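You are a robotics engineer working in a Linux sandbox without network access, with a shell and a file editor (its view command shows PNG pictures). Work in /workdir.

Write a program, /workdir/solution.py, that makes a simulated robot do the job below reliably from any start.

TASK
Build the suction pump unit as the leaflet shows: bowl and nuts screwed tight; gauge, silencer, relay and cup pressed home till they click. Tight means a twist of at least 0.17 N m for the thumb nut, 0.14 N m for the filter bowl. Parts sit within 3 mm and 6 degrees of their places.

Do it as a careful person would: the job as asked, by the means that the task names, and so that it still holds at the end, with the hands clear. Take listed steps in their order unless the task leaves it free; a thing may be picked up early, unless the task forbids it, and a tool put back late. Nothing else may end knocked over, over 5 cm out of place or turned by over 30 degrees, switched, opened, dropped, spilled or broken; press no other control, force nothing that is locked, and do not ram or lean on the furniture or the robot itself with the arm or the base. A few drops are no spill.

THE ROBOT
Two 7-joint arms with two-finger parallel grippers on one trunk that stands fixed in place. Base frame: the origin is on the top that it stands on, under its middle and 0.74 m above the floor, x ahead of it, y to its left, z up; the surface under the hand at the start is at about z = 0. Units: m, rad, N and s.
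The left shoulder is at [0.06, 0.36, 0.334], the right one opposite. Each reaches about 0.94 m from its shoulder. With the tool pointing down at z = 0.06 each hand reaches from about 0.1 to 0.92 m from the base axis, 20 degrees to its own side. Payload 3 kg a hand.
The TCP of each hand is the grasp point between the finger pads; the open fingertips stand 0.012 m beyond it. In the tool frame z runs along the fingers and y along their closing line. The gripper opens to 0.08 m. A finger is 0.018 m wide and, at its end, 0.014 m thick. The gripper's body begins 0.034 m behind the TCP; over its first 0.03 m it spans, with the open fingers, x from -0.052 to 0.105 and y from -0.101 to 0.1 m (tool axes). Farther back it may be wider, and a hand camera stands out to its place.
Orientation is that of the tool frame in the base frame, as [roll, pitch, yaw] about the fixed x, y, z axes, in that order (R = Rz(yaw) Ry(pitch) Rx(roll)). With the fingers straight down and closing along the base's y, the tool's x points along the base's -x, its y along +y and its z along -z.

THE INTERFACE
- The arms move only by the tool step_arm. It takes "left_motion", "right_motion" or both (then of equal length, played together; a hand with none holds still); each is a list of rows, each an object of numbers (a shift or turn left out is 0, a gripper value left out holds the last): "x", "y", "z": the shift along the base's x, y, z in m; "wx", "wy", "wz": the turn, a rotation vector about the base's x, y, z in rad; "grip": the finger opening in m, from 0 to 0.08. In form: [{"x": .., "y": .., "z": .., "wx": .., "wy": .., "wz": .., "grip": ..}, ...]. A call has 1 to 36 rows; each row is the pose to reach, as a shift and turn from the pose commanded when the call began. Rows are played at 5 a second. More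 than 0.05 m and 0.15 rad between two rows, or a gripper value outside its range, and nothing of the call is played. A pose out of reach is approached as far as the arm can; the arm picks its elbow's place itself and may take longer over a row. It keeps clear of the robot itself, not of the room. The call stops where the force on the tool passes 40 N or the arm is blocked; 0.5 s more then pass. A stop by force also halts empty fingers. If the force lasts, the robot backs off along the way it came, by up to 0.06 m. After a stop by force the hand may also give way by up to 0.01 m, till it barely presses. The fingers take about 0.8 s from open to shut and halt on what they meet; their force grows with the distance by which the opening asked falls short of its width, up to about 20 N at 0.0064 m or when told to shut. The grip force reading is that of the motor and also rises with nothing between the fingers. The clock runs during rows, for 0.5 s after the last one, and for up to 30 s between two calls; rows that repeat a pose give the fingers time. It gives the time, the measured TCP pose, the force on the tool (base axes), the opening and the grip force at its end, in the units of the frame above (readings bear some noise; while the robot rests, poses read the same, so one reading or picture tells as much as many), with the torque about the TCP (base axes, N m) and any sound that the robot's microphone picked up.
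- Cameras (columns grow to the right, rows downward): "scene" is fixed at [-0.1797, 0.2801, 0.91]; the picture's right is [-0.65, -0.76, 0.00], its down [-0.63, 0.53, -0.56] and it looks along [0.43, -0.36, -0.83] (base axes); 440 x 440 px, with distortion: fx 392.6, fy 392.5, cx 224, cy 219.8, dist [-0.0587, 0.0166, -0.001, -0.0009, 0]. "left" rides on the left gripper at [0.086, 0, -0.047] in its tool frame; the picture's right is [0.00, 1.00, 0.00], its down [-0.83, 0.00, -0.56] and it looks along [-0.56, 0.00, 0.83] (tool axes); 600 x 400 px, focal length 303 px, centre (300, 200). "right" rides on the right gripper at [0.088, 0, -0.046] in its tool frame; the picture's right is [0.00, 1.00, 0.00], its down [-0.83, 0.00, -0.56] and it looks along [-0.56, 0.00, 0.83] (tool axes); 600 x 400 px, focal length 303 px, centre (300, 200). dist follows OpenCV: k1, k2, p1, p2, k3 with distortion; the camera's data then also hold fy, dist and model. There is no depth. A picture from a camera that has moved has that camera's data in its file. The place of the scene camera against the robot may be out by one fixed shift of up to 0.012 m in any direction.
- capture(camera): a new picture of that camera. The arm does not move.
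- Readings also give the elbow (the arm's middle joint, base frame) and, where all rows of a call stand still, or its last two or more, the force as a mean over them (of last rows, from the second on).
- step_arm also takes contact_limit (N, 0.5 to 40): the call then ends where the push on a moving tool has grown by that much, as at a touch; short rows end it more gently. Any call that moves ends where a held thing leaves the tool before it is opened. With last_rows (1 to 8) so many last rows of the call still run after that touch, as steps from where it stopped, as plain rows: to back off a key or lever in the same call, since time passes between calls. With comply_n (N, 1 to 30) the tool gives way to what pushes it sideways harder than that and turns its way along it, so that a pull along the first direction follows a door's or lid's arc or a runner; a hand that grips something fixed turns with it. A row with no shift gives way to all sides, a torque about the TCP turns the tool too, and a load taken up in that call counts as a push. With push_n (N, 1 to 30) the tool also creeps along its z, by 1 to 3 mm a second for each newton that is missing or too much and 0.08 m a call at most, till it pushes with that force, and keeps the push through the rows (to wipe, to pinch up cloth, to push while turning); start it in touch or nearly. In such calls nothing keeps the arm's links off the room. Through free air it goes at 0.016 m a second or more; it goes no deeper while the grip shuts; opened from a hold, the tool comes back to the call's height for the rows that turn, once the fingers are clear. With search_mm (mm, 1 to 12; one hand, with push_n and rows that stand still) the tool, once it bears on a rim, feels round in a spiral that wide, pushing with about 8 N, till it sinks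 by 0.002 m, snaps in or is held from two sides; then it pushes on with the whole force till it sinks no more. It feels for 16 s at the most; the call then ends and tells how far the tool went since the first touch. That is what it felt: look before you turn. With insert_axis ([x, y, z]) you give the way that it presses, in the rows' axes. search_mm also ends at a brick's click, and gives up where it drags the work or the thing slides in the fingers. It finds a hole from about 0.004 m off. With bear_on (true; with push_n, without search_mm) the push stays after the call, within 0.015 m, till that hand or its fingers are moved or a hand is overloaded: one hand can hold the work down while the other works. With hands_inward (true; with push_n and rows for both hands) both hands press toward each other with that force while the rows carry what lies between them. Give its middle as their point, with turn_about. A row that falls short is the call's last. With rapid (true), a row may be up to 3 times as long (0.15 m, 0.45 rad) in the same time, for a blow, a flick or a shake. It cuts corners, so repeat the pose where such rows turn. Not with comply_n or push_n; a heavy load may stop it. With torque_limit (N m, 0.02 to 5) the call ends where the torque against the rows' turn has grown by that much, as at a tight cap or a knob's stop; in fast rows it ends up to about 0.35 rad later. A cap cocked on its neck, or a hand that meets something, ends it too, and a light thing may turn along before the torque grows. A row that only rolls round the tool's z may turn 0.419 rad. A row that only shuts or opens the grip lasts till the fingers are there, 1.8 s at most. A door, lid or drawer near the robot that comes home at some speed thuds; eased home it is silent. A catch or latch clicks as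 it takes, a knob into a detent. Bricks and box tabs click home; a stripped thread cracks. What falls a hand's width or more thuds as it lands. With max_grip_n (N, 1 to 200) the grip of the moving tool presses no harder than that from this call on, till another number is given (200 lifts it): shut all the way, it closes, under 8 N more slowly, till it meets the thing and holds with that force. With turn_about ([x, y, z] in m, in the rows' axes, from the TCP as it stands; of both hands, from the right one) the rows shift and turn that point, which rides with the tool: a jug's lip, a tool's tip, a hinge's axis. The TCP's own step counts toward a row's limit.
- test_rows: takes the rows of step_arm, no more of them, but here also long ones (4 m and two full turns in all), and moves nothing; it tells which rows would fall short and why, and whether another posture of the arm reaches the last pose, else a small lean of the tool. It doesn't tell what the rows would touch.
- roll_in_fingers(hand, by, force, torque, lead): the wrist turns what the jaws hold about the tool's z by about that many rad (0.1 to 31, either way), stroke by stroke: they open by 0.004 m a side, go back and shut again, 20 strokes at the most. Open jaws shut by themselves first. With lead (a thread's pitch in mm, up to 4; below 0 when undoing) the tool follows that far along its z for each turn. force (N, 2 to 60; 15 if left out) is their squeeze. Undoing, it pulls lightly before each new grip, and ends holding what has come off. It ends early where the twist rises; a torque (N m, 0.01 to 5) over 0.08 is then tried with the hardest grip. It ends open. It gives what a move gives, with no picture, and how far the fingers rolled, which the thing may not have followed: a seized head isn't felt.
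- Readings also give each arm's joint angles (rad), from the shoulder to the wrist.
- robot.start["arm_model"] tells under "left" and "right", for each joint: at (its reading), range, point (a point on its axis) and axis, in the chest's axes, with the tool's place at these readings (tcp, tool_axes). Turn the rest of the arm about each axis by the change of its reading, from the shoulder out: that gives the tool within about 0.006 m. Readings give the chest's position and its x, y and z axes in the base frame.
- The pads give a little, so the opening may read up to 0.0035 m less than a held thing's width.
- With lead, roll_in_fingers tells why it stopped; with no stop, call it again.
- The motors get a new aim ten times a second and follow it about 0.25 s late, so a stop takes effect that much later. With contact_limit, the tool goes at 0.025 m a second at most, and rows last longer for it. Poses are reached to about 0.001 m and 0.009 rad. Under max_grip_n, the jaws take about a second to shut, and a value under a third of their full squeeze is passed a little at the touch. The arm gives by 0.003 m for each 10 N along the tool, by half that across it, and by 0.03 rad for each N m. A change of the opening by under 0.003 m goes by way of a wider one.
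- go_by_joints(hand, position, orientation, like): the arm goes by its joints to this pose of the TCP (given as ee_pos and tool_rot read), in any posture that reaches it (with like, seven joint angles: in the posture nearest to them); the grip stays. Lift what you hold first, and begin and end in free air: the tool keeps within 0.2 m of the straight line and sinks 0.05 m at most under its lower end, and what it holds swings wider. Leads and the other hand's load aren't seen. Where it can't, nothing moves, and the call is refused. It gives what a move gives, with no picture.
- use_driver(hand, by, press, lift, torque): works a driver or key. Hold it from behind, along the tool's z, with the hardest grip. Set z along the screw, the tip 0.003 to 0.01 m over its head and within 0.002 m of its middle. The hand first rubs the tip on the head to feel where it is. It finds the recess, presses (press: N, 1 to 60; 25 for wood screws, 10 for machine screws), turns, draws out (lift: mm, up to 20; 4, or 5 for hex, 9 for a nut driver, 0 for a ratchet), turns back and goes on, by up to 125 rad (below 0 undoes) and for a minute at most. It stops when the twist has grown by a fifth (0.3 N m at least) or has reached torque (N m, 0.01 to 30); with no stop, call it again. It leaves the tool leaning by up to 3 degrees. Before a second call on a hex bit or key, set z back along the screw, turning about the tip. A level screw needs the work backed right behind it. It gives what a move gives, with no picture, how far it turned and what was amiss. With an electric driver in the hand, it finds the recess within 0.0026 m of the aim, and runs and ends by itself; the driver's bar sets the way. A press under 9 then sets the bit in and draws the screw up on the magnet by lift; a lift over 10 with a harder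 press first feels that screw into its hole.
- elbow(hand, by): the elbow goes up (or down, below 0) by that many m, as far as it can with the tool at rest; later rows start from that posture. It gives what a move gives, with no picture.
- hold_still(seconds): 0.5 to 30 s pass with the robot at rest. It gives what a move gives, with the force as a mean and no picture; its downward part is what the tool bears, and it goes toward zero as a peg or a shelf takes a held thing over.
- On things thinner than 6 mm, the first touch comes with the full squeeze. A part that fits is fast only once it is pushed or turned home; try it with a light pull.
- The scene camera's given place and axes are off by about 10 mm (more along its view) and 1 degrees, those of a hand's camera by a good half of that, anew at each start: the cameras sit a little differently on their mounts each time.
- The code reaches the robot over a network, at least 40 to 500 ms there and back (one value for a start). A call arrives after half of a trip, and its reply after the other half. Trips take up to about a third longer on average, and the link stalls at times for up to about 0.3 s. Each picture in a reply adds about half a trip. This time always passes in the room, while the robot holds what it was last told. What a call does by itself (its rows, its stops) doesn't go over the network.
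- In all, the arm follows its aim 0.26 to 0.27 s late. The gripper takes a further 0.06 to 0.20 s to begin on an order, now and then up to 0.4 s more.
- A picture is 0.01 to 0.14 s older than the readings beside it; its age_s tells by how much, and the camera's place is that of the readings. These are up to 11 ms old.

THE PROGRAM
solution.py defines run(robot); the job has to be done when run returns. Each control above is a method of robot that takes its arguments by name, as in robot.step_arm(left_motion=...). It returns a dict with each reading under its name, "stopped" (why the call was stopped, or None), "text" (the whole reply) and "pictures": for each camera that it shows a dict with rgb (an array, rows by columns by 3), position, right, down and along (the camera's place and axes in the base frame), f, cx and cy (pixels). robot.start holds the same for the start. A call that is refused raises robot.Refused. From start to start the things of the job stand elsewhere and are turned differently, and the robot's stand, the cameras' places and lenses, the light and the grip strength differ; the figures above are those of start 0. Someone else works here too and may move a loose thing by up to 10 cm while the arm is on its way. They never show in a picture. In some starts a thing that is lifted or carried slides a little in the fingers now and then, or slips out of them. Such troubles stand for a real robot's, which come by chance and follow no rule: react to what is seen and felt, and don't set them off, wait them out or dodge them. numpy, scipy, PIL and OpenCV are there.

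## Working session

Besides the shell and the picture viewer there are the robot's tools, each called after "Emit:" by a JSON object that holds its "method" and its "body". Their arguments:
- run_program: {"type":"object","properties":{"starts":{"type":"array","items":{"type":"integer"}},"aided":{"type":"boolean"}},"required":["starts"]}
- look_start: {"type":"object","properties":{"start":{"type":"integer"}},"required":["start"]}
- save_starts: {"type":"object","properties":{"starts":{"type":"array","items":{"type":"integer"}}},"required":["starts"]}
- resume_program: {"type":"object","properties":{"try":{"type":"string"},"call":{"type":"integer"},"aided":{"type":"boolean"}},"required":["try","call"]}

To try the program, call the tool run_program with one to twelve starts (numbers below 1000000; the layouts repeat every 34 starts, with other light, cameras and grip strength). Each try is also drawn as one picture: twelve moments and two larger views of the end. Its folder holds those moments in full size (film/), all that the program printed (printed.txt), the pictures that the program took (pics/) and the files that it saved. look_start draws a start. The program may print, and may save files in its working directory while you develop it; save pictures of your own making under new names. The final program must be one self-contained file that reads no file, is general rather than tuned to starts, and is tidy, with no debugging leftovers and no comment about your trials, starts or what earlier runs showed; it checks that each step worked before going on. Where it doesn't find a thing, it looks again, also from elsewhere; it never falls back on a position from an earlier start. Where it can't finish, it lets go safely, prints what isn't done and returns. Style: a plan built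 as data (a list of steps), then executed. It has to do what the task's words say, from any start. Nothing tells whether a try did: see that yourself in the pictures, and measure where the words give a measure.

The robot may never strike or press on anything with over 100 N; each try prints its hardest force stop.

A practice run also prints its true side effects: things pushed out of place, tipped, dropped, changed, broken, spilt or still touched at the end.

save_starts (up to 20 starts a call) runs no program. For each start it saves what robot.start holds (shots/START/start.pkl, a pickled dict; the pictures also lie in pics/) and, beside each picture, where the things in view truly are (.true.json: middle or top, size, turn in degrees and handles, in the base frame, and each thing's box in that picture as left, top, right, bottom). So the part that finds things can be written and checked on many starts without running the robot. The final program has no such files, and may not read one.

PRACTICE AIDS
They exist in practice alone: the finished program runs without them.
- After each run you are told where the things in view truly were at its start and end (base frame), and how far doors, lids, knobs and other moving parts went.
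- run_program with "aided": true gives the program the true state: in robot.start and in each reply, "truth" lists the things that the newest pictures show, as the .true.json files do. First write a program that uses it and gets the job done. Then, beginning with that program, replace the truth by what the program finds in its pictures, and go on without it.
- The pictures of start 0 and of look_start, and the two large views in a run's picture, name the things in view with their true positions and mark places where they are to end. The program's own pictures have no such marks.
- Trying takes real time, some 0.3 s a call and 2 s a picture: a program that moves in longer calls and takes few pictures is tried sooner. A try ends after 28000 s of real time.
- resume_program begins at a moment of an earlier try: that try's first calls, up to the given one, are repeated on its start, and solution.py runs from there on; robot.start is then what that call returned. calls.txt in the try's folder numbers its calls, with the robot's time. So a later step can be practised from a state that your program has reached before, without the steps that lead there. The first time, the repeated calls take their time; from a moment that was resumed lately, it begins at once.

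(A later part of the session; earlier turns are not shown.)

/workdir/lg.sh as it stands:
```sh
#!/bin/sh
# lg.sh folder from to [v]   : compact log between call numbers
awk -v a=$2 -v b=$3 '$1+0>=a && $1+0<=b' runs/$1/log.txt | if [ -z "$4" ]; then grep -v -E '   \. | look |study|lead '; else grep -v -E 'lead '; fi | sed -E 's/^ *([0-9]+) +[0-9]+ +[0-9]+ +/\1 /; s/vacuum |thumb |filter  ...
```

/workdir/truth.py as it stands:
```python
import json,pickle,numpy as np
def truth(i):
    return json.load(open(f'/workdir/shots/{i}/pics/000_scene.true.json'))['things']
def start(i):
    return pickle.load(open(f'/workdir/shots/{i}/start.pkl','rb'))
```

```bash
cd /workdir; cat src/x_log.py; cat dev.py
```

```text
# ================================================================ development logging (not in the final file)
import pickle, time, functools, traceback
np.set_printoptions(precision=3, suppress=True, linewidth=200)
DEV = dict(depth=0, truth=[], n=0, clock=0, file=None, states=[], bench=None)


def log(*a):
    if DEV['file'] is None:
        DEV['file'] = open('log.txt', 'w')
    print('%3d %4.0f %3.0f' % (DEV['n'], DEV['clock'], time.process_time()), ' ' * DEV['depth'], *a, file=DEV['file'], flush=True)


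def mm(v, d=1):
    return '[' + ' '.join('%.*f' % (d, x * 1e3) for x in np.ravel(v)) + ']'


def versus(thing):
    name = {'chassis': 'pump chassis'}.get(thing.name, thing.name)
    true = [t for t in DEV['truth'] if t['name'] == name and 'centre' in t]
    if not true:
        return ''
    t = min(true, key=lambda t: norm(np.array(t['centre']) - thing.centre))
    return ' err' + mm(thing.centre - t['centre'])


def show(x):
    if isinstance(x, Thing):
        return '<%s %s t%.0f y%.0f%s>' % (x.name, mm(x.centre, 0), np.degrees(angle_between(x.axis, UP)), np.degrees(np.arctan2(x.pose[1, 0], x.pose[0, 0])), versus(x))
    if isinstance(x, Grasp):
        return 'g%d/%.1f/w%.0f' % (round(np.degrees(x.slant)), x.pose[2, 3] * 1e3, x.width * 1e3)
    if isinstance(x, Approach):
        return '%s:%s t%.0f c%.1f' % (x.hand, show(x.grasp), np.degrees(angle_between(x.tools[0][:3, 2], -UP)), x.cost)
    if isinstance(x, Meeting):
        return 'pass>%s c%.1f' % (show(x.grasp), x.cost)
    if isinstance(x, Step):
        return x.part
    if isinstance(x, Hold):
        return 'hold %s %s' % (x.hand, show(x.grasp))
    if isinstance(x, View):
        return 'view#%s' % getattr(x, 'number', '')
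    if isinstance(x, (list, tuple)):
        return '(' + ', '.join(map(show, x[:4])) + ')'
    if isinstance(x, np.ndarray):
        return mm(x[:3, 3]) if x.shape == (4, 4) else str(x) if x.size < 8 else 'array'
    if isinstance(x, (float, np.floating)):
        return '%.4g' % x
    return str(x)[:50]


def state(tag):
    b = DEV['bench']
    pack = lambda t: (t.name, t.pose.copy())
    DEV['states'].append(dict(
        tag=tag, n=DEV['n'], wall=b.wall, furniture=[pack(t) for t in b.furniture], chassis=b.chassis and b.chassis.pose.copy(),
        back=b.furniture[-1].shape.corners[:, 0].min(),
        boards=[(t.shape is LARGE_BOARD, t.pose.copy()) for t in b.boards], fitted=[pack(t) for t in b.fitted],
        leads=[(*pack(t), s) for t, s in b.leads.items()], held=b.held and (b.held.hand, b.held.name, b.held.grasp.pose.copy(), b.held.grasp.width),
        cameras={h: (c.correction.copy(), list(c.greys)) for h, c in b.cameras.items()}, shunned={h: list(v) for h, v in b.shunned.items()},
        reading={k: v for k, v in b.body.reading.items() if k not in ('pictures', 'text', 'arm_model')}, truth=DEV['truth'], limits=b.body.limits))
    pickle.dump(DEV['states'], open('states.pkl', 'wb'))


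def watch(owner, name, before=False, quiet=False, snapshot=False):
    inner = getattr(owner, name) if owner else globals()[name]

    @functools.wraps(inner)
    def outer(*a, **k):
        args = ' '.join(map(show, a[1:] if owner else a[:1]))
        if snapshot:
            state(name + ' ' + args)
        if before:
            log(name, args)
        DEV['depth'] += before
        try:
            r = inner(*a, **k)
        except Trouble as e:
            DEV['depth'] -= before
            log('!!' if not getattr(e, 'told', 0) else '..', name, '' if before else args, e)
            e.told = 1
            raise
        DEV['depth'] -= before
        if not quiet and (r is not None or not before):
            log('=' if before else name + ' ' + args + ' =', show(r))
        return r
    setattr(owner, name, outer) if owner else globals().__setitem__(name, outer)


def logged_call(self, control, **k):
    DEV['n'] += 1
    try:
        r = plain_call(self, control, **k)
    except Trouble as e:
        log('REFUSED', str(e)[:260], np.round(k.get('like', 0), 2))
        raise
    DEV['clock'] = r.get('clock', DEV['clock'])
    if r.get('truth'):
        DEV['truth'] = r['truth']
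    if control == 'capture':
        return r
    hand = k.get('hand') or [x for x in k if x.endswith('_motion')][0][:-7]
    notes = [l[:200] for l in r['text'].split('\n') if not l.startswith(('left_', 'right_', 'clock', 'chest', 'truth', '{', '[', ' ', 'stops so', 'hardest', 'stopped in')) and 'joints allow' not in l and l]
    rows = k.get(hand + '_motion')
    what = control if not rows else 'grip %.1f' % (rows[-1]['grip'] * 1e3) if 'grip' in rows[-1] else 'rows%d %s lim%s' % (len(rows), mm([rows[-1].get(c, 0) for c in 'xyz']), k.get('contact_limit', '-'))
    if control != 'go_by_joints' or notes or r['stopped']:
        log('   .', hand[0], what, '>', mm(r[hand + '_ee_pos']), 'F', np.round(r[hand + '_force']), 'o%.1f' % (r[hand + '_opening'] * 1e3), 'g%.0f' % r[hand + '_grasp_force'],
            ('STOP ' + r['stopped'][:110]) if r['stopped'] else '', notes or '', 'q7 %.2f' % self.joints(hand)[6] if control == 'roll_in_fingers' else '')
    return r


plain_call, Body.call = Body.call, logged_call
plain_snap, plain_init = Bench.snap, Bench.__init__


def logged_snap(self, hand):
    view = plain_snap(self, hand)
    view.number = DEV['n']
    return view


def logged_init(self, *a):
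    plain_init(self, *a)
    DEV['bench'] = self


Bench.snap, Bench.__init__ = logged_snap, logged_init
for name in ('survey', 'find_chassis', 'examine'):
    watch(Bench, name, before=True)
watch(Bench, 'find', before=True, snapshot=True)
for name in ('look', 'refit_chassis'):
    watch(Bench, name)
watch(Bench, 'travel', quiet=True)
watch(Planner, 'best', snapshot=True)
watch(Planner, 'from_above')
for name in ('carry_out', 'pick', 'hand_over', 'set_down', 'insert', 'measure', 'press', 'screw', 'recover'):
    watch(Fitter, name, before=True, snapshot=name in ('measure',))
for name in ('close_on',):
    watch(Fitter, name)
watch(Fitter, 'regard', snapshot=True)
for name in ('study', 'wall_foot'):
    watch(None, name)
plain_survey, plain_regard, plain_measure = Bench.survey, Fitter.regard, Fitter.measure


def logged_survey(self):
    plain_survey(self)
    log('WALL %.3f' % self.wall, show(self.chassis), *map(show, self.furniture[:2] + self.boards))
    for t in self.loose():
        log('  lead %.2f' % self.leads[t], show(t))
    log('  missing', self.missing(), 'spare', len(self.leads) - len(self.loose()))
    state('surveyed')


def logged_regard(self, views):
    before = self.held_part()
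    r = plain_regard(self, views)
    log('  in hand was', show(before), 'now', show(self.held_part()))
    return r


def logged_measure(self, step, hand):
    plain_measure(self, step, hand)
    log('  SITS at %.1f' % (self.placed.pose[2, 3] / MM), show(self.placed.at(self.bench.chassis.pose @ self.placed.pose)), show(self.bench.chassis))


Bench.survey, Fitter.regard, Fitter.measure = logged_survey, logged_regard, logged_measure
plain_run = run


def run(robot):
    try:
        plain_run(robot)
    except Exception:
        log(traceback.format_exc())
        raise
    finally:
        log('END')
import os
os.environ["OMP_NUM_THREADS"]=os.environ["OPENBLAS_NUM_THREADS"]="1"
import numpy as np,cv2,glob,json,os,pickle,sys,time
np.set_printoptions(precision=3,suppress=True,linewidth=200)
for f in sorted(glob.glob('/workdir/src/[a-w]*_*.py')): exec(compile(open(f).read(),f,'exec'))
from viz import runpics,load,grid
import truth as TR
def draw(view,things,S=2,occ=True,crop=None,gain=1.3,col=(0,255,0),flip=True):
    im=cv2.resize(cv2.convertScaleAbs(view.rgb[...,::-1],alpha=gain),None,fx=S,fy=S,interpolation=cv2.INTER_CUBIC)
    for t in things:
        p=outline(view,t,[o for o in things if o is not t] if occ else (),pitch=4/S)[0]
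        for u,v in np.floor(view.project(apply(t.pose,p))*S).astype(int): im[v,u]=col
    if crop is not None:
        u,v=np.clip((view.project(crop[0])*S).astype(int),0,view.size*S);r=int(crop[1])
        im=cv2.copyMakeBorder(im,r,r,r,r,0)[v:v+2*r,u:u+2*r]
    return im[::-1,::-1].copy() if flip else im
def dimfit(build,par,items,reaches,free,prior=2.0,verbose=True):
    """items: list of [Thing, views, dof mask, occluders]"""
    keys=list(free)
    for reach in reaches:
        sh=Shape(*build(par),spacing=1);dsh=[]
        for k in keys:
            e=.01;s=Shape(*build({**par,k:par[k]+e}),spacing=1)
            if len(s.tail)!=len(sh.tail): e=-.01;s=Shape(*build({**par,k:par[k]+e}),spacing=1)
            dsh.append(((s.tail-sh.tail)/e,(s.head-sh.head)/e))
        N=len(keys)+6*len(items);H=np.zeros((N,N));g=np.zeros(N);E=[]
        for i,(t,vs,mask,occ) in enumerate(items):
            t.shape=sh
            for v in vs:
                m=Match(v,t,reach,occ,2);e=m.edges
                if len(e)<10: continue
                X,sl,miss,w=m.equations(t.pose)
                J=np.zeros((len(X),N));f=(norm(m.points-sh.tail[e])/norm(sh.head-sh.tail)[e])[:,None]
                for j,(a,b) in enumerate(dsh): J[:,j]=(((a[e]*(1-f)+b[e]*f)@t.pose[:3,:3].T)*sl).sum(1)
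                o=len(keys)+6*i;J[:,o:o+6]=np.c_[sl,np.cross(X-t.centre,sl)]*mask
                H+=J.T@(J*w[:,None]);g+=J.T@(w*miss);E.append(np.sqrt((w*miss**2).sum()/(w.sum()+1e-9)))
        x=np.linalg.solve(H+np.diag(np.r_[np.full(len(keys),1/prior**2),np.tile([1e4]*3+[5]*3,len(items))]),g)
        for j,k in enumerate(keys): par[k]+=x[j]
        for i,(t,*_) in enumerate(items): t.pose=nudged(t.pose,x[len(keys)+6*i:][:6],t.centre)
    if verbose: print('rms',np.round(np.mean(E),2),{k:round(float(par[k]),2) for k in keys})
    return par
def crop(view,X,r,S=4,gain=1.4):
    return draw(view,[],S=S,crop=(np.array(X,float),r*S),gain=gain)
def shots(i):
    m=load(f'/workdir/data/{i}/meta.pkl')
    for k,s in enumerate(m['shots']):
        s['pic']['rgb']=cv2.imread(f'/workdir/data/{i}/v{k:02d}.png')[...,::-1].copy();s['k']=k
    return m
DATA=[0,1,3,5,8,11,14,15,21,26,28,30]
def tpose(t): return frame(turn(2,np.radians(t['yaw'])),np.array(t['centre'])-[0,0,t['size'][2]/2])
def views(i,cal=True):
    m=shots(i);C={h:Camera(h) for h in HANDS}
    if cal:
        for h in HANDS: C[h].correction=load('/workdir/data/cal.pkl')[i][h]
    V=[]
    for s in m['shots']:
        v=View(s['pic'],C[s['cam']]);v.tag=s['tag'];v.k=s['k'];v.truth=s['truth'];v.state=s['state'];V.append(v)
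    T={}
    for t in m['things']: T.setdefault(t['name'],[]).append(t)
    return V,C,T
def states(d): return load(f'/workdir/runs/{d}/states.pkl')
def restore(s):
    class R: start=dict(s['reading'],arm_model=TR.start(0)['arm_model'])
    b=Bench(Body(R),[x.part for x in PLAN]);b.wall=s['wall']
    F=dict(s['furniture'])
    if 'stand' in F:
        st,pn=Thing('stand',LEAFLET_STAND,F['stand']),Thing('panel',PANEL,F['panel'])
        b.furniture=[st,pn,fence(slab(s['back']/MM,1200,-1400,900,0,1500))];b.screens+=[st,pn]
    if s['chassis'] is not None: b.chassis=Thing('chassis',CHASSIS,s['chassis'])
    b.boards=[Thing('board',LARGE_BOARD if big else SMALL_BOARD,p) for big,p in s['boards']]
    b.fitted=[Thing(n,KINDS[n].shape,p) for n,p in s['fitted']]
    b.leads={Thing(n,KINDS[n].shape,p):sc for n,p,sc in s['leads']}
    if s['held']: h,n,p,w=s['held'];b.held=Hold(h,n,Grasp(KINDS[n].shape,p,w))
    for h,(c,g) in s['cameras'].items(): b.cameras[h].correction,b.cameras[h].greys=c,list(g)
    b.shunned=s['shunned'];return b
def runviews(d,b=None,opening=.08,only=None):
    C=b.cameras if b else {h:Camera(h) for h in HANDS};V={}
    for p in runpics(d):
        if p['n'] and (only is None or p['n'] in only): V[p['n']]=View(p,C[p['cam']],opening)
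    return V
```

```bash
cd /workdir; cat src/d1_edges.py src/d2_colour.py src/d3_find.py
```

```text
# ---------------------------------------------------------------- pictures

MOUNT = frame(np.array([[0, 1, 0], [-0.8266, 0, -0.563], [-0.563, 0, 0.8266]]).T, (0.087, 0, -0.0465))


def sample(image, uv):
    """Bilinear samples of an image at points of any array shape."""
    flat = (uv.reshape(-1, 2) - 0.5).astype(np.float32)
    padded = np.vstack([flat, np.zeros((-len(flat) % 512 or 512, 2), np.float32)]).reshape(-1, 512, 2)
    values = cv2.remap(image, padded, None, cv2.INTER_LINEAR, borderMode=cv2.BORDER_REPLICATE)
    return values.reshape((-1,) + image.shape[2:])[:len(flat)].reshape(uv.shape[:-1] + image.shape[2:])


@dataclass(eq=False)
class Camera:
    """What has been learnt about a hand camera: how far it sits off its given place, and its colour cast."""
    hand: str
    correction: np.ndarray = field(default_factory=frame)
    greys: list = field(default_factory=list)


class View:
    """One picture of a hand camera."""

    def __init__(self, picture, camera, opening=0.08):
        self.camera, self.rgb = camera, np.asarray(picture['rgb'], np.uint8)
        axes = np.array([picture['right'], picture['down'], picture['along']], float).T
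        self.given = frame(Rotation.from_matrix(axes).as_matrix(), picture['position'])
        self.focal, self.centre = picture['f'], np.array([picture['cx'], picture['cy']])
        self.size = np.array(self.rgb.shape[1::-1])
        self.fine = cv2.GaussianBlur(self.rgb.astype(np.uint16) * 256, (0, 0), 0.6)
        camera.greys.append(grey_of(self.rgb))
        self.fingers = Thing('fingers', finger_shape(round(opening, 3)), self.given @ inv(MOUNT))

    @property
    def pose(self):
        return self.given @ self.camera.correction

    @property
    def eye(self):
        return self.pose[:3, 3]

    def project(self, points):
        local = (points - self.eye) @ self.pose[:3, :3]
        return local[..., :2] / np.maximum(local[..., 2:], 1e-4) * self.focal + self.centre

    def rays(self, uv):
        flat = (np.asarray(uv, float) - self.centre) / self.focal
        return unit(np.concatenate([flat, np.ones(flat.shape[:-1] + (1,))], -1)) @ self.pose[:3, :3].T

    def on_level(self, uv, z):
        rays = self.rays(uv)
        return self.eye + rays * ((z - self.eye[2]) / np.minimum(rays[..., 2:], -1e-3))

    def shows(self, points, occluders=(), border=3):
        """Whether each point is in the picture and hidden neither by the fingers nor by the occluders."""
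        uv = self.project(points)
        seen = ((uv > border) & (uv < self.size - border)).all(-1)
        for thing in (self.fingers, *occluders):
            index = np.flatnonzero(seen)
            if len(index):
                seen[index] = ~thing.hides(self.eye, points[index])
        return seen


@cache
def finger_shape(opening):
    boxes = hand_boxes(opening, fingers_only=True) / MM + [-1.5, 1.5]
    return Shape(*[slab(*box.ravel()) for box in boxes], spacing=1)


# ---------------------------------------------------------------- fitting shapes to edges

FREE, FLAT, FIXED = np.ones(6), np.array([1, 1, 0, 0, 0, 1]), np.zeros(6)


def outline(view, thing, occluders=(), pitch=3.0):
    """Points on the edges of a thing that the view shows, and the edges' directions, in the thing's frame."""
    shape = thing.shape
    index = shape.edges_from(apply(inv(thing.pose), view.eye))
    tail, head = shape.tail[index], shape.head[index]
    length = np.minimum(norm(view.project(apply(thing.pose, head)) - view.project(apply(thing.pose, tail))), 500)
    which, t = spread(length, int(length.sum() / pitch) + 1)
    points = tail[which] + t * (head - tail)[which]
    seen = view.shows(apply(thing.pose, points), (thing, *occluders))
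    return points[seen], unit(head - tail)[which][seen], index[which][seen]


def across(view, points, directions):
    """Pixel places of edge points, and the edges' normals there."""
    uv = view.project(points)
    tangent = unit(view.project(points + MM * directions) - uv)
    return uv, tangent[..., ::-1] * [-1, 1]


def contrast(a, b):
    """How clearly two colours differ, from 0 to 1."""
    step = norm(a - b) / (6 + np.minimum(norm(a), norm(b)) * 0.025)
    return step ** 2 / (1 + step ** 2)


def find_edges(view, uv, normal, reach):
    """For each point the offset along its normal to the likeliest edge, and that edge's weight."""
    count = int(2 * reach) + 3
    offsets = np.arange(-count, count + 1) * 0.5
    line = sample(view.fine, uv[:, None] + offsets[:, None] * normal[:, None]) / np.float32(256)
    rise, offsets = norm(line[:, 2:] - line[:, :-2]), offsets[2:-2]
    before, peak, after = rise[:, :-2], rise[:, 1:-1], rise[:, 2:]
    weight = contrast(line[:, 4:], line[:, :-4]) * ((peak >= before) & (peak > after))
    best = (weight * (1 + 0.15 * np.log1p(peak)) * np.exp(-(offsets / reach) ** 2)).argmax(1)
    pick = np.arange(len(uv)), best
    nudge = (before[pick] - after[pick]) / np.minimum(before[pick] - 2 * peak[pick] + after[pick], -1e-6) / 4
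    return offsets[best] + np.clip(nudge, -0.25, 0.25), weight[pick]


class Match:
    """Points on a thing's edges, each paired with the edge line that a picture shows near it."""

    def __init__(self, view, thing, reach, occluders=(), pitch=3.0):
        self.view, self.reach = view, reach
        self.points, directions, self.edges = outline(view, thing, occluders, pitch)
        uv, self.normal = across(view, apply(thing.pose, self.points), directions @ thing.pose[:3, :3].T)
        self.miss, self.weight = find_edges(view, uv, self.normal, reach)
        self.line = (uv * self.normal).sum(1) + self.miss

    def equations(self, pose):
        """The points at a pose, their pixel shifts per metre of motion, their misses and robust weights."""
        view, points = self.view, apply(pose, self.points)
        local = (points - view.eye) @ view.pose[:3, :3]
        lean = (self.normal * local[:, :2]).sum(1) / local[:, 2]
        slope = (np.c_[self.normal, -lean] * view.focal / local[:, 2:]) @ view.pose[:3, :3].T
        miss = self.line - (view.project(points) * self.normal).sum(1)
        return points, slope, miss, self.weight / (1 + (miss / (0.4 * self.reach)) ** 2)


def nudged(pose, twist, pivot):
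    """A pose shifted by twist[:3] and turned by twist[3:] about a pivot."""
    return frame(rotmat(twist[3:]), pivot + twist[:3]) @ shift(-pivot) @ pose


def solve(thing, matches, freedom=FREE, cameras=(), prior=None):
    """One Gauss-Newton step for a thing's pose, and for the corrections of the cameras named.

    A prior is a pose that the thing is believed to have, the spread of its six coordinates, and their axes.
    """
    size = 6 + 6 * len(cameras)
    stiffness, pull = np.diag([4e4] * 3 + [20.0] * 3 + [1e3] * (size - 6)), np.zeros(size)
    for match in matches:
        points, slope, miss, weight = match.equations(thing.pose)
        rows, view = np.zeros((len(miss), size)), match.view
        rows[:, :6] = np.c_[slope, np.cross(points - thing.centre, slope)] * freedom
        if view.camera in cameras:
            at, axes = 6 + 6 * cameras.index(view.camera), view.pose[:3, :3]
            rows[:, at:at + 6] = -np.c_[slope @ axes, np.cross(points - view.eye, slope) @ axes]
        stiffness += rows.T @ (rows * weight[:, None])
        pull += rows.T @ (weight * miss)
    if prior is not None:
        belief, axes = thing.at(prior[0]), np.kron(np.eye(2), prior[2])
        firmness = axes @ np.diag(9 * freedom / np.square(prior[1])) @ axes.T
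        stiffness[:6, :6] += firmness
        pull[:6] += firmness @ np.r_[belief.centre - thing.centre, rotvec(belief.pose[:3, :3] @ thing.pose[:3, :3].T)]
    step = np.linalg.solve(stiffness, pull).reshape(-1, 6)
    for camera, twist in zip(cameras, step[1:]):
        camera.correction = camera.correction @ frame(rotmat(twist[3:]), twist[:3])
    return thing.at(nudged(thing.pose, step[0], thing.centre))


def fit(thing, views, reaches=(4, 3, 2, 1.5), freedom=FREE, occluders=(), cameras=(), prior=None):
    """A thing moved so that its edges lie on those in the pictures."""
    for reach in reaches:
        matches = [Match(view, thing, reach, occluders) for view in views]
        for _ in range(2):
            thing = solve(thing, matches, freedom, cameras, prior)
    return thing


# ---------------------------------------------------------------- colours and templates

# Redness and blueness against green, their spread along and across that tint, and the range of log brightness.
PAINTS = {
    'red': (0.52, -0.03, 0.10, 0.03, -1.2, 2), 'orange': (0.37, -0.25, 0.10, 0.035, -0.9, 2),
    'bronze': (0.34, -0.25, 0.07, 0.025, -0.8, 0.4), 'brass': (0.19, -0.43, 0.075, 0.045, -1.1, 2),
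    'amber': (0.33, -0.36, 0.08, 0.05, -0.8, 2),
    'wood': (0.16, -0.20, 0.04, 0.02, -0.8, 2), 'blue': (-0.28, 0.42, 0.08, 0.04, -1, 2),
    'glass': (-0.13, 0.13, 0.05, 0.015, -0.45, 2), 'sky': (-0.12, 0.08, 0.035, 0.012, -0.6, 2),
    'slate': (-0.07, 0.10, 0.03, 0.018, -1.5, -0.2), 'dark': (0.0, 0.02, 0.07, 0.05, -9, -0.7),
    'white': (0.0, -0.015, 0.04, 0.025, 0.18, 2), 'cream': (0.012, -0.042, 0.02, 0.015, -0.55, 2),
    'grey': (0.0, -0.005, 0.05, 0.04, -0.6, 2), 'steel': (-0.01, 0.03, 0.07, 0.06, -0.65, 2),
    'hole': (0.0, 0.01, 9, 9, -9, -0.4), 'any': (0.0, 0.01, 9, 9, -9, 9)}
LAYERS = {paint: k for k, paint in enumerate(PAINTS)}
PLAIN = ('cream', 'grey', 'steel', 'hole', 'any')
BEARINGS, PAD = 8, 64


def grey_of(rgb):
    """The commonest near-neutral colour of a picture, which is that of the table and the walls."""
    pixels = rgb[:300:4, ::4].reshape(-1, 3).astype(float)
    pixels = np.vstack([pixels[(pixels.min(1) > 50) & (pixels.max(1) < 250)], np.ones(3)])
    tints, grey = pixels / pixels.mean(1, keepdims=True), np.ones(3)
    for width in (0.12, 0.06, 0.04, 0.04):
        weight = np.exp(-(norm(tints - grey) / width) ** 2)
        grey = weight @ tints / weight.sum()
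    return grey


def colour_features(rgb, grey):
    """Redness and blueness against green, and log brightness against the table nearby, for each pixel."""
    balanced = cv2.GaussianBlur(rgb.astype(np.float32), (0, 0), 0.7) / grey.astype(np.float32)
    red, green, blue = cv2.split(cv2.resize(balanced, None, fx=1 / 8, fy=1 / 8, interpolation=cv2.INTER_AREA) + 1)
    ground = (blue < 1.03 * green) & (blue > 0.55 * green) & (red < 1.4 * green) & (red > 0.5 * np.percentile(red, 70))
    weight = ground.astype(np.float32) + np.float32(1e-4)
    for _ in range(2):
        total, count = (cv2.GaussianBlur(a, (0, 0), 3.5) + 0.05 * cv2.GaussianBlur(a, (0, 0), 12)
                        for a in (weight * red, weight))
        level = total / count
        weight = ground / (1 + (np.log(red / level) / 0.12) ** 2) + np.float32(1e-4)
    red, green, blue = cv2.split(balanced)
    level, bright = cv2.resize(level, red.shape[::-1]), np.maximum(np.maximum(red, green), blue)
    scale = bright + 0.15 * level
    return (red - green) / scale, (blue - green) / scale, np.log((bright + 0.05 * level) / (1.05 * level))


@lru_cache(7)
def layers(view):
    """For each pixel of a padded picture, how well it matches each paint, and an edge of each bearing."""
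    red, blue, light = colour_features(view.rgb, np.median(view.camera.greys, 0))
    maps = []
    for r, b, along, athwart, low, high in PAINTS.values():
        c, s = unit([r, b]).astype(np.float32)
        miss = ((((red - r) * c + (blue - b) * s) / along) ** 2 + (((blue - b) * c - (red - r) * s) / athwart) ** 2
                + (np.maximum(np.maximum(low - light, light - high), 0) / 0.07) ** 2)
        maps.append(1 / (1 + (miss / 4) ** 2))
    logs = cv2.GaussianBlur(np.log(view.rgb + np.float32(25)), (0, 0), 1.0)
    dx, dy = (cv2.Sobel(logs, -1, *order) / 8 for order in ((1, 0), (0, 1)))
    xx, xy, yy = (np.einsum('...i,...i', *pair) for pair in ((dx, dx), (dx, dy), (dy, dy)))
    energy, coherence = xx + yy, np.hypot(xx - yy, 2 * xy) + 1e-9
    ridge = energy / (energy + 0.025 ** 2) * np.sqrt(energy / (cv2.dilate(energy, np.ones((5, 5))) + 1e-9))
    for bearing in np.arange(BEARINGS, dtype=np.float32) * np.pi / BEARINGS:
        agreement = ((xx - yy) * np.cos(2 * bearing) + 2 * xy * np.sin(2 * bearing)) / coherence
        maps.append(ridge * np.maximum(agreement, 0) ** 2)
    stack = np.full((len(maps), *(view.size[::-1] + 2 * PAD)), 50, np.uint8)
    fingers = np.zeros(view.size[::-1], np.uint8)
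    for solid in view.fingers.shape.solids:
        corners = view.project(apply(view.fingers.pose, np.vstack([solid.lower, solid.upper])))
        cv2.fillConvexPoly(fingers, cv2.convexHull(corners.astype(np.int32)), 1)
    for layer, values in zip(stack, maps):
        layer[PAD:-PAD, PAD:-PAD] = np.where(fingers, 50, 255 * values)
    return stack


@cache
def template(shape, direction):
    """Where a shape seen from a direction has its paints, its edges, and the background just outside it."""
    count = 48 if shape.radius < 0.08 else 120
    eye = shape.middle + unit(direction) * max(0.22, 2.5 * shape.radius)
    facing = (shape.normals * unit(eye - shape.skin)).sum(1)
    seen = np.flatnonzero(facing > 0.05)
    seen = seen[~shape.hides(eye, shape.skin[seen])]
    area = {paint: facing[seen][shape.paints[seen] == paint].sum() for paint in set(shape.paints[seen])}
    weights = facing[seen] * [(0.01 if paint == 'any' else area[paint] ** -0.5) for paint in shape.paints[seen]]
    faces = seen[np.argsort(shape.paints[seen], kind='stable')]
    faces = faces[spread(weights[np.argsort(shape.paints[seen], kind='stable')], count)[0]]

    index = shape.edges_from(eye)
    tail, run = shape.tail[index], shape.head[index] - shape.tail[index]
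    which, t = spread(norm(np.cross(run, unit(eye - tail))), 6 * count)
    points, run, owners = tail[which] + t * run[which], unit(run[which]), shape.owner[index][which]
    seen = ~shape.hides(eye, points)
    points, run, owners = points[seen], run[seen], owners[seen]
    edges = spread(np.ones(len(points)), count)[0]

    aside = unit(np.cross(run, eye - points)) * max(0.003, 0.06 * shape.radius)
    halo, paints = np.vstack([points + aside, points - aside]), np.tile([shape.solids[k].paint for k in owners], 2)
    outside = ~shape.hides(eye, 2 * halo - eye)
    vivid = outside & ~np.isin(paints, PLAIN)
    ring = spread(vivid + 1e-6 * outside + 1e-12, count // 2)[0]
    ring_layers = [LAYERS[paint if vivid.any() else 'white'] for paint in paints[ring]]
    return (np.vstack([shape.skin[faces], points[edges], halo[ring]]), run[edges],
            np.array([LAYERS[paint] for paint in shape.paints[faces]] + [0] * count + ring_layers))


def scan(view, shape, poses, shifts=((0, 0),), thinning=1):
    """How well a picture shows a shape at each pose, moved by each shift in pixels: paint, edges and clear halo."""
    back = np.einsum('nji,nj->ni', poses[:, :3, :3], view.eye - poses[:, :3, 3]) - shape.middle
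    directions, which = np.unique(np.rint(unit(back) * (7 if shape.radius < 0.08 else 2)), axis=0, return_inverse=True)
    points, run, layer = (np.array(part)[which.ravel(), ::thinning]
                          for part in zip(*[template(shape, tuple(d)) for d in directions]))
    count, rot = run.shape[1], np.swapaxes(poses[:, :3, :3], 1, 2)
    points = points @ rot + poses[:, None, :3, 3]
    normal = across(view, points[:, count:2 * count], run @ rot)[1]
    bearing = np.rint(np.arctan2(normal[..., 1], normal[..., 0]) / np.pi * BEARINGS).astype(int) % BEARINGS
    layer[:, count:2 * count] = len(PAINTS) + bearing
    stack, shifts = layers(view), np.asarray(shifts)
    reach = np.abs(shifts).max()
    uv = np.clip(np.floor(view.project(points)) + PAD, reach, view.size + 2 * PAD - 1 - reach).astype(int)
    flat = (layer * stack.shape[1] + uv[..., 1]) * stack.shape[2] + uv[..., 0]
    values = stack.take(flat.T[:, :, None].astype(np.int32) + (shifts @ [1, stack.shape[2]]).astype(np.int32))
    paint, edges, halo = (part.sum(0, np.uint16) / (255 * len(part)) for part in np.split(values, [count, 2 * count]))
    return paint, edges, 1 - halo


def likeness(view, shape, poses, shifts=((0, 0),)):
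    paint, edges, clear = scan(view, shape, poses, shifts)
    return paint * edges * clear


# ---------------------------------------------------------------- finding the parts

BOARD_TOP = 0.008


@cache
def stances(kind):
    """The poses in which a part may rest on a level face, with its middle above the origin."""
    rots = []
    for tilt in kind.tilts:
        level = tilt in (0, 180)
        span = 360 / (kind.sides or 360) if level else 180 if tilt == 90 and kind.flips else 360
        rots += [turn(2, np.radians(bearing)) @ turn(1, np.radians(tilt)) for bearing in np.arange(0, span, 15)]
    rots = np.array(rots)
    origins = -rots @ kind.shape.middle
    origins[:, 2] = -(kind.shape.corners @ rots[:, 2].T).min(0)
    return frame(rots, origins)


def facing(view, poses, kind):
    """The poses of a round part, spun about its axis to show the camera the same side always."""
    if kind.sides:
        return poses
    eye = np.einsum('nji,nj->ni', poses[:, :3, :3], view.eye - poses[:, :3, 3])
    return poses @ spin(np.arctan2(eye[:, 1], eye[:, 0]))


def search(kind, views, poses, offsets, count=1):
    """The poses, each moved by its best offset, that all the views show best, and their likeness."""
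    middle = apply(poses, [kind.shape.middle]).mean((0, 1))
    total = np.ones((len(poses), len(offsets)))
    for view in views:
        shifts = np.rint(view.project(middle + offsets) - view.project(middle)).astype(int).clip(-PAD, PAD)
        shifts, index = np.unique(shifts, axis=0, return_inverse=True)
        total *= likeness(view, kind.shape, facing(view, poses, kind), shifts)[:, index.ravel()] + 0.01
    best = np.argsort(-total.max(1))[:count]
    return shift(offsets[total[best].argmax(1)]) @ poses[best], total[best].max(1) ** (1 / len(views))


def merit(thing, views):
    """How well the views bear out a thing at its pose, from 0 to 1."""
    scores = []
    for view in views:
        paint, _, clear = (part[0, 0] for part in scan(view, thing.shape, thing.pose[None]))
        match = Match(view, thing, 1.5, pitch=2.0)
        scores.append(paint * clear * (match.weight * np.exp(-match.miss ** 2)).sum() / (len(match.miss) + 3))
    return float(np.exp(np.log(np.array(scores) + 0.01).mean()))


def patches(view, paint, least, greatest):
    """The middles of the patches of a paint whose radius, on the table, lies between two sizes in millimetres."""
    layer = layers(view)[LAYERS[paint], PAD:-PAD, PAD:-PAD]
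    mask = cv2.morphologyEx((layer > 130).astype(np.uint8), cv2.MORPH_CLOSE, np.ones((3, 3)))
    depth = cv2.distanceTransform(mask, cv2.DIST_L2, 3)
    v, u = np.nonzero((depth == cv2.dilate(depth, np.ones((7, 7)))) & (depth > 1.5))
    uv = np.c_[u, v] + 0.5
    spots = view.on_level(uv, 0.02)
    pixel = ((spots - view.eye) @ view.pose[:3, 2]) / view.focal
    radius, kept = depth[v, u] * pixel, []
    for k in np.argsort(-radius):
        if radius[k] > least * MM and pixel[k] < 0.0018 and all(
                norm(spots[k] - spots[j]) > max(0.01, 1.3 * radius[j]) for j in kept):
            kept.append(k)
    return uv[[k for k in kept if radius[k] < greatest * MM]]


def sightings(view, name, allowed):
    """Parts of one kind that a picture may show, each with its merit. allowed() tells which places to try."""
    kind, found = KINDS[name], []
    for paint, sizes in kind.marks.items():
        uvs = patches(view, paint, *sizes)
        poses = shift(0, 0, kind.perch * MM + BOARD_TOP / 2) @ stances(kind)
        anchors = apply(poses, [kind.shape.centre_of(paint)])[:, 0]
        slack = 0.04 if kind.shape.radius > 0.05 else 0.012
        offsets = lattice(ticks(slack, 0.003), ticks(slack, 0.003), [0])
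        for uv in uvs[allowed(view.on_level(uvs, 0.02))]:
            spots = view.on_level(np.tile(uv, (len(anchors), 1)), anchors[:, 2:])
            best, scores = search(kind, [view], shift(spots - anchors) @ poses, offsets, 2)
            for pose in best[scores > 0.12]:
                resting = pose, [1, 1, 0.003, 0.2, 0.2, 1], np.eye(3)
                thing = fit(Thing(name, kind.shape, pose), [view], (3, 2, 1.5), prior=resting)
                found.append((merit(thing, [view]), thing))
    return found


def flipped(thing):
    """A part whose ends are alike, counted from its other end."""
    return thing.at(thing.pose @ about(thing.shape.middle, turn(0, np.pi)))


def levelled(thing):
    """A part set flat on its foot on the table or a board, or None if it is far from that."""
    rot = swing(thing.axis, UP) @ thing.pose[:3, :3]
    pose = frame(rot, thing.centre - rot @ thing.shape.middle)
    level = min((0, BOARD_TOP), key=lambda z: abs(z - pose[2, 3]))
    if angle_between(thing.axis, UP) > 0.3 or abs(level - pose[2, 3]) > 0.004:
        return None
    pose[2, 3] = level
    return thing.at(pose)


def polish(thing, views, freedom=FREE, occluders=()):
    """A part fitted to the pictures, after a search for its spin and then again from near its place."""
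    kind = KINDS[thing.name]
    thing = fit(thing, views, (4, 3, 2), freedom, occluders)
    spins = np.arange(0, 2 * np.pi / kind.sides, 0.06) if kind.sides else [0.0]
    offsets = lattice(*[ticks(0.002, 0.001)] * 3) * freedom[:3]
    pose = search(kind, views, thing.pose @ spin(spins), np.unique(offsets, axis=0))[0][0]
    return fit(thing.at(pose), views, (2, 1.5, 1.5), freedom, occluders)


def study(name, views, centre, occluders=(), reach=0.012):
    """The pose of a part near a point that some close pictures bear out best, and its merit."""
    kind = KINDS[name]
    poses = stances(kind).copy()
    poses[:, :3, 3] += centre - apply(poses, [kind.shape.middle])[:, 0]
    rough = search(kind, views, poses, lattice(*[ticks(reach, 0.004)] * 3), 24)[0]
    results = []
    for pose in search(kind, views, rough, lattice(*[ticks(0.003, 0.0015)] * 3), 6)[0]:
        thing = polish(Thing(name, kind.shape, pose), views, FREE, occluders)
        thing = flipped(thing) if kind.flips and thing.axis[2] < 0 else thing
        sunk = max(0, -thing.bottom - 0.001)
        results.append((merit(thing, views) * (1 + 0.05 * thing.axis[2] ** 9) * np.exp(-sunk / 0.01), thing))
    for thing in [flat for _, thing in sorted(results, key=first, reverse=True) if (flat := levelled(thing))][:2]:
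        thing = polish(thing, views, FLAT, occluders)
        results.append((1.2 * merit(thing, views), thing))
    return max(results, key=first)
```

```bash
cd /workdir; ./lg.sh 017_start9 215 480 | head -150
```

```text
215 measure nut right
216 refit_chassis view#216 = 0.001222
216 SITS at 48.2 <nut [343 -62 55] t0 y-87 err[0.2 0.9 0.7]> <chassis [307 -164 41] t0 y-87 err[0.5 0.9 -0.2]>
216 carry_out nut
216 find nut
216 examine <nut [536 140 7] t0 y-22 err[1.2 0.3 -0.5]>
222 = (<nut [536 140 7] t0 y118 err[1.0 0.3 -0.5]>)
222 = <nut [536 140 7] t0 y118 err[1.0 0.3 -0.5]>
222 best None = (right:g0/17.0/w23 t0 c0.2, right:g0/17.0/w23 t0 c1.0)
222 pick <nut [536 140 7] t0 y118 err[1.0 0.3 -0.5]> right:g0/17.0/w23 t0 c0.2
231 close_on right <nut [536 141 7] t0 y61 err[0.7 1.4 -0.5]> g0/17.0/w23 = hold right g0/17.6/w23
232 best hold right g0/17.6/w23 = (right:g0/17.6/w23 t0 c1.0)
232 insert nut right:g0/17.6/w23 t0 c1.0
234 regard (view#234) = 0.0004456
234 in hand was <nut [349 -162 112] t0 y33 err[0.6 0.6 -0.2]> now <nut [349 -162 112] t1 y33 err[0.7 0.8 0.2]>
234 refit_chassis view#234 (<nut [349 -162 112] t1 y33 err[0.7 0.8 0.2]>) = 0.0001955
243 measure nut right
244 refit_chassis view#244 = 0.0002126
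244 SITS at 54.1 <nut [348 -162 61] t0 y33 err[0.4 1.2 0.6]> <chassis [306 -164 41] t0 y-87 err[0.5 1.0 -0.2]>
244 = True
244 screw nut
244 from_above 0.0352 2.7 = left:g0/17.0/w23 t0 c3.6
257 measure nut left
258 refit_chassis view#258 = 0.0009437
258 SITS at 48.3 <nut [348 -163 55] t0 y33 err[0.3 0.4 0.8]> <chassis [306 -165 41] t0 y-87 err[0.3 0.3 -0.2]>
258 !! screw  the nut is not tight
258 recover the nut is not tight
258 screw nut
258 from_above 0.0352 2.7 = left:g0/17.0/w23 t0 c3.6
265 measure nut left
266 refit_chassis view#266 = 0.0006885
266 SITS at 47.6 <nut [349 -162 54] t0 y33 err[0.7 -0.2 0.1]> <chassis [307 -164 41] t0 y-87 err[0.8 0.7 -0.2]>
266 carry_out coil
266 find coil
266 examine <coil [395 -508 19] t1 y-1 err[1.4 2.3 3.8]>
273 = (<coil [394 -509 15] t0 y-66 err[0.3 1.3 0.0]>)
273 = <coil [394 -509 15] t0 y-66 err[0.3 1.3 0.0]>
273 best None = (right:g30/19.9/w28 t30 c1.1, right:g30/19.9/w28 t30 c2.0)
273 pick <coil [394 -509 15] t0 y-66 err[0.3 1.3 0.0]> right:g30/19.9/w28 t30 c1.1
281 close_on right <coil [395 -508 15] t0 y50 err[0.7 1.6 0.0]> g30/19.9/w28 = hold right g30/20.6/w28
282 best hold right g30/20.6/w28 = (right:g30/20.6/w28 t30 c2.0)
282 insert coil right:g30/20.6/w28 t30 c2.0
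284 regard (view#284) = 0.001029
284 in hand was <coil [269 -258 120] t0 y33 err[1.4 0.5 0.0]> now <coil [270 -258 120] t1 y33 err[1.7 1.1 0.3]>
284 refit_chassis view#284 (<coil [270 -258 120] t1 y33 err[1.7 1.1 0.3]>) = 0.001605
293 regard (view#293) = 0.0004022
293 in hand was <coil [269 -258 104] t0 y33 err[0.8 1.1 -0.1]> now <coil [268 -258 104] t0 y33 err[0.5 1.0 -0.1]>
293 refit_chassis view#293 (<coil [268 -258 104] t0 y33 err[0.5 1.0 -0.1]>) = 0.0004037
298 measure coil right
299 refit_chassis view#299 = 0.0001321
299 SITS at 38.1 <coil [269 -258 53] t0 y33 err[0.4 0.4 1.1]> <chassis [306 -163 41] t0 y-87 err[0.3 1.5 -0.2]>
299 = True
299 carry_out element
299 find element
299 examine <element [462 -497 15] t0 y-71 err[0.1 1.7 0.0]>
304 = (<element [463 -498 15] t0 y92 err[0.5 1.5 -0.0]>)
304 = <element [463 -498 15] t0 y92 err[0.5 1.5 -0.0]>
304 best None = (right:g15/20.0/w19 t15 c0.7, right:g15/20.0/w19 t15 c1.9)
304 pick <element [463 -498 15] t0 y92 err[0.5 1.5 -0.0]> right:g15/20.0/w19 t15 c0.7
311 close_on right <element [463 -497 15] t0 y131 err[0.6 1.7 0.0]> g15/20.0/w19 = hold right g15/20.4/w19
312 best hold right g15/20.4/w19 = (right:g15/20.4/w19 t15 c1.9)
312 insert element right:g15/20.4/w19 t15 c1.9
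315 regard (view#315) = 0.0007379
315 in hand was <element [266 -189 120] t0 y33 err[1.1 0.5 -0.2]> now <element [266 -189 120] t1 y33 err[1.2 0.9 0.1]>
315 refit_chassis view#315 (<element [266 -189 120] t1 y33 err[1.2 0.9 0.1]>) = 0.0002837
323 regard (view#323) = 0.000908
323 in hand was <element [265 -190 71] t0 y33 err[0.6 0.1 -0.0]> now <element [265 -190 71] t1 y33 err[1.1 0.5 0.5]>
323 refit_chassis view#323 (<element [265 -190 71] t1 y33 err[1.1 0.5 0.5]>) = 0.000778
331 regard (view#331) = 0.000392
331 in hand was <element [266 -190 71] t0 y34 err[0.8 1.0 0.8]> now <element [266 -190 70] t0 y34 err[0.6 0.9 0.5]>
331 refit_chassis view#331 (<element [266 -190 70] t0 y34 err[0.6 0.9 0.5]>) = 0.0001811
338 regard (view#338) = 0.0003408
338 in hand was <element [267 -189 71] t0 y33 err[0.4 1.3 0.9]> now <element [267 -188 71] t0 y33 err[0.4 1.5 1.0]>
338 refit_chassis view#338 (<element [267 -188 71] t0 y33 err[0.4 1.5 1.0]>) = 0.0003472
346 regard (view#346) = 0.0002969
346 in hand was <element [265 -189 71] t0 y33 err[0.4 1.4 0.9]> now <element [265 -189 71] t1 y33 err[0.3 1.3 0.8]>
346 refit_chassis view#346 (<element [265 -189 71] t1 y33 err[0.3 1.3 0.8]>) = 0.0003245
351 measure element right
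352 refit_chassis view#352 = 0.0002844
352 SITS at 32.2 <element [266 -190 47] t0 y33 err[1.0 2.4 -0.8]> <chassis [307 -163 41] t0 y-87 err[0.6 1.7 -0.2]>
352 = True
352 carry_out nut
352 find nut
352 examine <nut [479 -75 10] t1 y-0 err[0.6 -0.2 3.4]>
356 = (<nut [479 -74 6] t0 y175 err[0.9 0.7 -0.5]>)
356 = <nut [479 -74 6] t0 y175 err[0.9 0.7 -0.5]>
356 best None = (left:g0/17.0/w23 t0 c0.2, left:g0/17.0/w23 t0 c0.5)
356 pick <nut [479 -74 6] t0 y175 err[0.9 0.7 -0.5]> left:g0/17.0/w23 t0 c0.2
364 close_on left <nut [479 -75 7] t0 y-31 err[1.1 -0.1 -0.5]> g0/17.0/w23 = hold left g0/16.5/w23
365 best hold left g0/16.5/w23 = (left:g0/16.5/w23 t0 c0.5)
365 insert nut left:g0/16.5/w23 t0 c0.5
367 regard (view#367) = 0.0004408
367 in hand was <nut [270 -257 129] t0 y-87 err[0.7 -0.2 0.0]> now <nut [270 -257 129] t0 y-87 err[0.8 -0.4 0.4]>
367 refit_chassis view#367 (<nut [270 -257 129] t0 y-87 err[0.8 -0.4 0.4]>) = 0.001515
375 regard (view#375) = 0.000271
375 in hand was <nut [270 -258 97] t0 y-87 err[-0.2 -1.2 -0.2]> now <nut [270 -258 97] t0 y-87 err[-0.1 -1.2 -0.4]>
375 refit_chassis view#375 (<nut [270 -258 97] t0 y-87 err[-0.1 -1.2 -0.4]>) = 0.0009904
379 regard (view#379) = 0.0004013
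379 in hand was <nut [269 -259 96] t0 y-87 err[0.0 -0.8 0.5]> now <nut [269 -259 96] t0 y-87 err[0.1 -0.7 0.1]>
379 refit_chassis view#379 (<nut [269 -259 96] t0 y-87 err[0.1 -0.7 0.1]>) = 0.0004647
385 regard (view#385) = 0.0001483
385 in hand was <nut [271 -257 95] t0 y-87 err[0.7 -0.9 -0.7]> now <nut [271 -257 95] t0 y-87 err[0.8 -1.0 -0.8]>
385 refit_chassis view#385 (<nut [271 -257 95] t0 y-87 err[0.8 -1.0 -0.8]>) = 0.0001756
393 regard (view#393) = 0.0003046
393 in hand was <nut [269 -258 96] t0 y-87 err[0.5 -0.7 -0.3]> now <nut [269 -258 96] t0 y-87 err[0.6 -0.8 -0.0]>
393 refit_chassis view#393 (<nut [269 -258 96] t0 y-87 err[0.6 -0.8 -0.0]>) = 0.0002993
398 measure nut left
399 refit_chassis view#399 = 0.0005134
399 SITS at 74.0 <nut [269 -258 80] t0 y-87 err[0.5 0.9 1.5]> <chassis [307 -164 41] t0 y-87 err[0.7 -0.0 -0.2]>
399 = True
399 screw nut
399 from_above 0.0352 2.7 = left:g0/17.0/w23 t0 c1.4
407 measure nut left
408 refit_chassis view#408 = 0.0006011
408 SITS at 68.0 <nut [269 -258 74] t0 y-87 err[1.1 0.1 1.5]> <chassis [307 -164 41] t0 y-87 err[1.7 0.0 -0.2]>
408 carry_out bowl
408 find bowl
408 examine <bowl [466 -338 28] t2 y-2 err[-1.6 3.4 3.6]>
414 = (<bowl [468 -340 24] t0 y44 err[0.4 1.0 -0.2]>)
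414 = <bowl [468 -340 24] t0 y44 err[0.4 1.0 -0.2]>
414 best None = (left:g15/35.0/w35 t15 c0.2, left:g15/35.0/w35 t15 c0.8)
414 pick <bowl [468 -340 24] t0 y44 err[0.4 1.0 -0.2]> left:g15/35.0/w35 t15 c0.2
423 close_on left <bowl [468 -341 24] t0 y-54 err[-0.4 0.2 -0.2]> g15/35.0/w35 = hold left g15/35.0/w35
424 best hold left g15/35.0/w35 = (left:g15/35.0/w35 t15 c0.8)
424 insert bowl left:g15/35.0/w35 t15 c0.8
427 regard (view#427) = 0.0007546
427 in hand was <bowl [266 -190 129] t0 y-72 err[-0.2 -0.2 0.3]> now <bowl [266 -190 130] t1 y-72 err[-0.0 -0.3 0.5]>
427 refit_chassis view#427 (<bowl [266 -190 130] t1 y-72 err[-0.0 -0.3 0.5]>) = 0.0007845
434 measure bowl left
435 refit_chassis view#435 = 0.0006558
435 SITS at 32.8 <bowl [265 -190 57] t0 y-72 err[0.3 1.3 1.6]> <chassis [306 -164 41] t0 y-87 err[0.2 0.2 -0.2]>
435 = True
435 screw bowl
435 from_above 0.047 2.7 = left:g0/35.0/w35 t0 c0.1
441 measure bowl left
442 refit_chassis view#442 = 0.0007064
442 SITS at 25.4 <bowl [266 -189 49] t0 y-73 err[0.7 1.7 0.2]> <chassis [307 -164 41] t0 y-88 err[1.6 0.4 -0.2]>
442 carry_out silencer
442 find silencer
442 examine <silencer [172 -440 26] t1 y-1 err[4.5 0.9 4.0]>
449 = (<silencer [169 -440 22] t0 y1 err[1.3 1.1 0.0]>)
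449 = <silencer [169 -440 22] t0 y1 err[1.3 1.1 0.0]>
449 best None = (right:g45/38.8/w16 t45 c5.0, right:g45/38.8/w16 t45 c2.7)
449 pick <silencer [169 -440 22] t0 y1 err[1.3 1.1 0.0]> right:g45/38.8/w16 t45 c5.0
456 close_on right <silencer [169 -440 22] t0 y2 err[0.7 1.2 0.0]> g45/38.8/w16 = hold right g45/39.9/w16
457 best hold right g45/39.9/w16 = (right:g45/39.9/w16 t45 c2.7)
457 insert silencer right:g45/39.9/w16 t45 c2.7
459 regard (view#459) = 0.01581
459 in hand was <silencer [351 -214 127] t0 y-12 err[-0.0 -0.3 0.3]> now <silencer [357 -216 124] t26 y-12 err[5.6 -1.5 -3.1]>
459 refit_chassis view#459 (<silencer [357 -216 124] t26 y-12 err[5.6 -1.5 -3.1]>) = 0.001183
```

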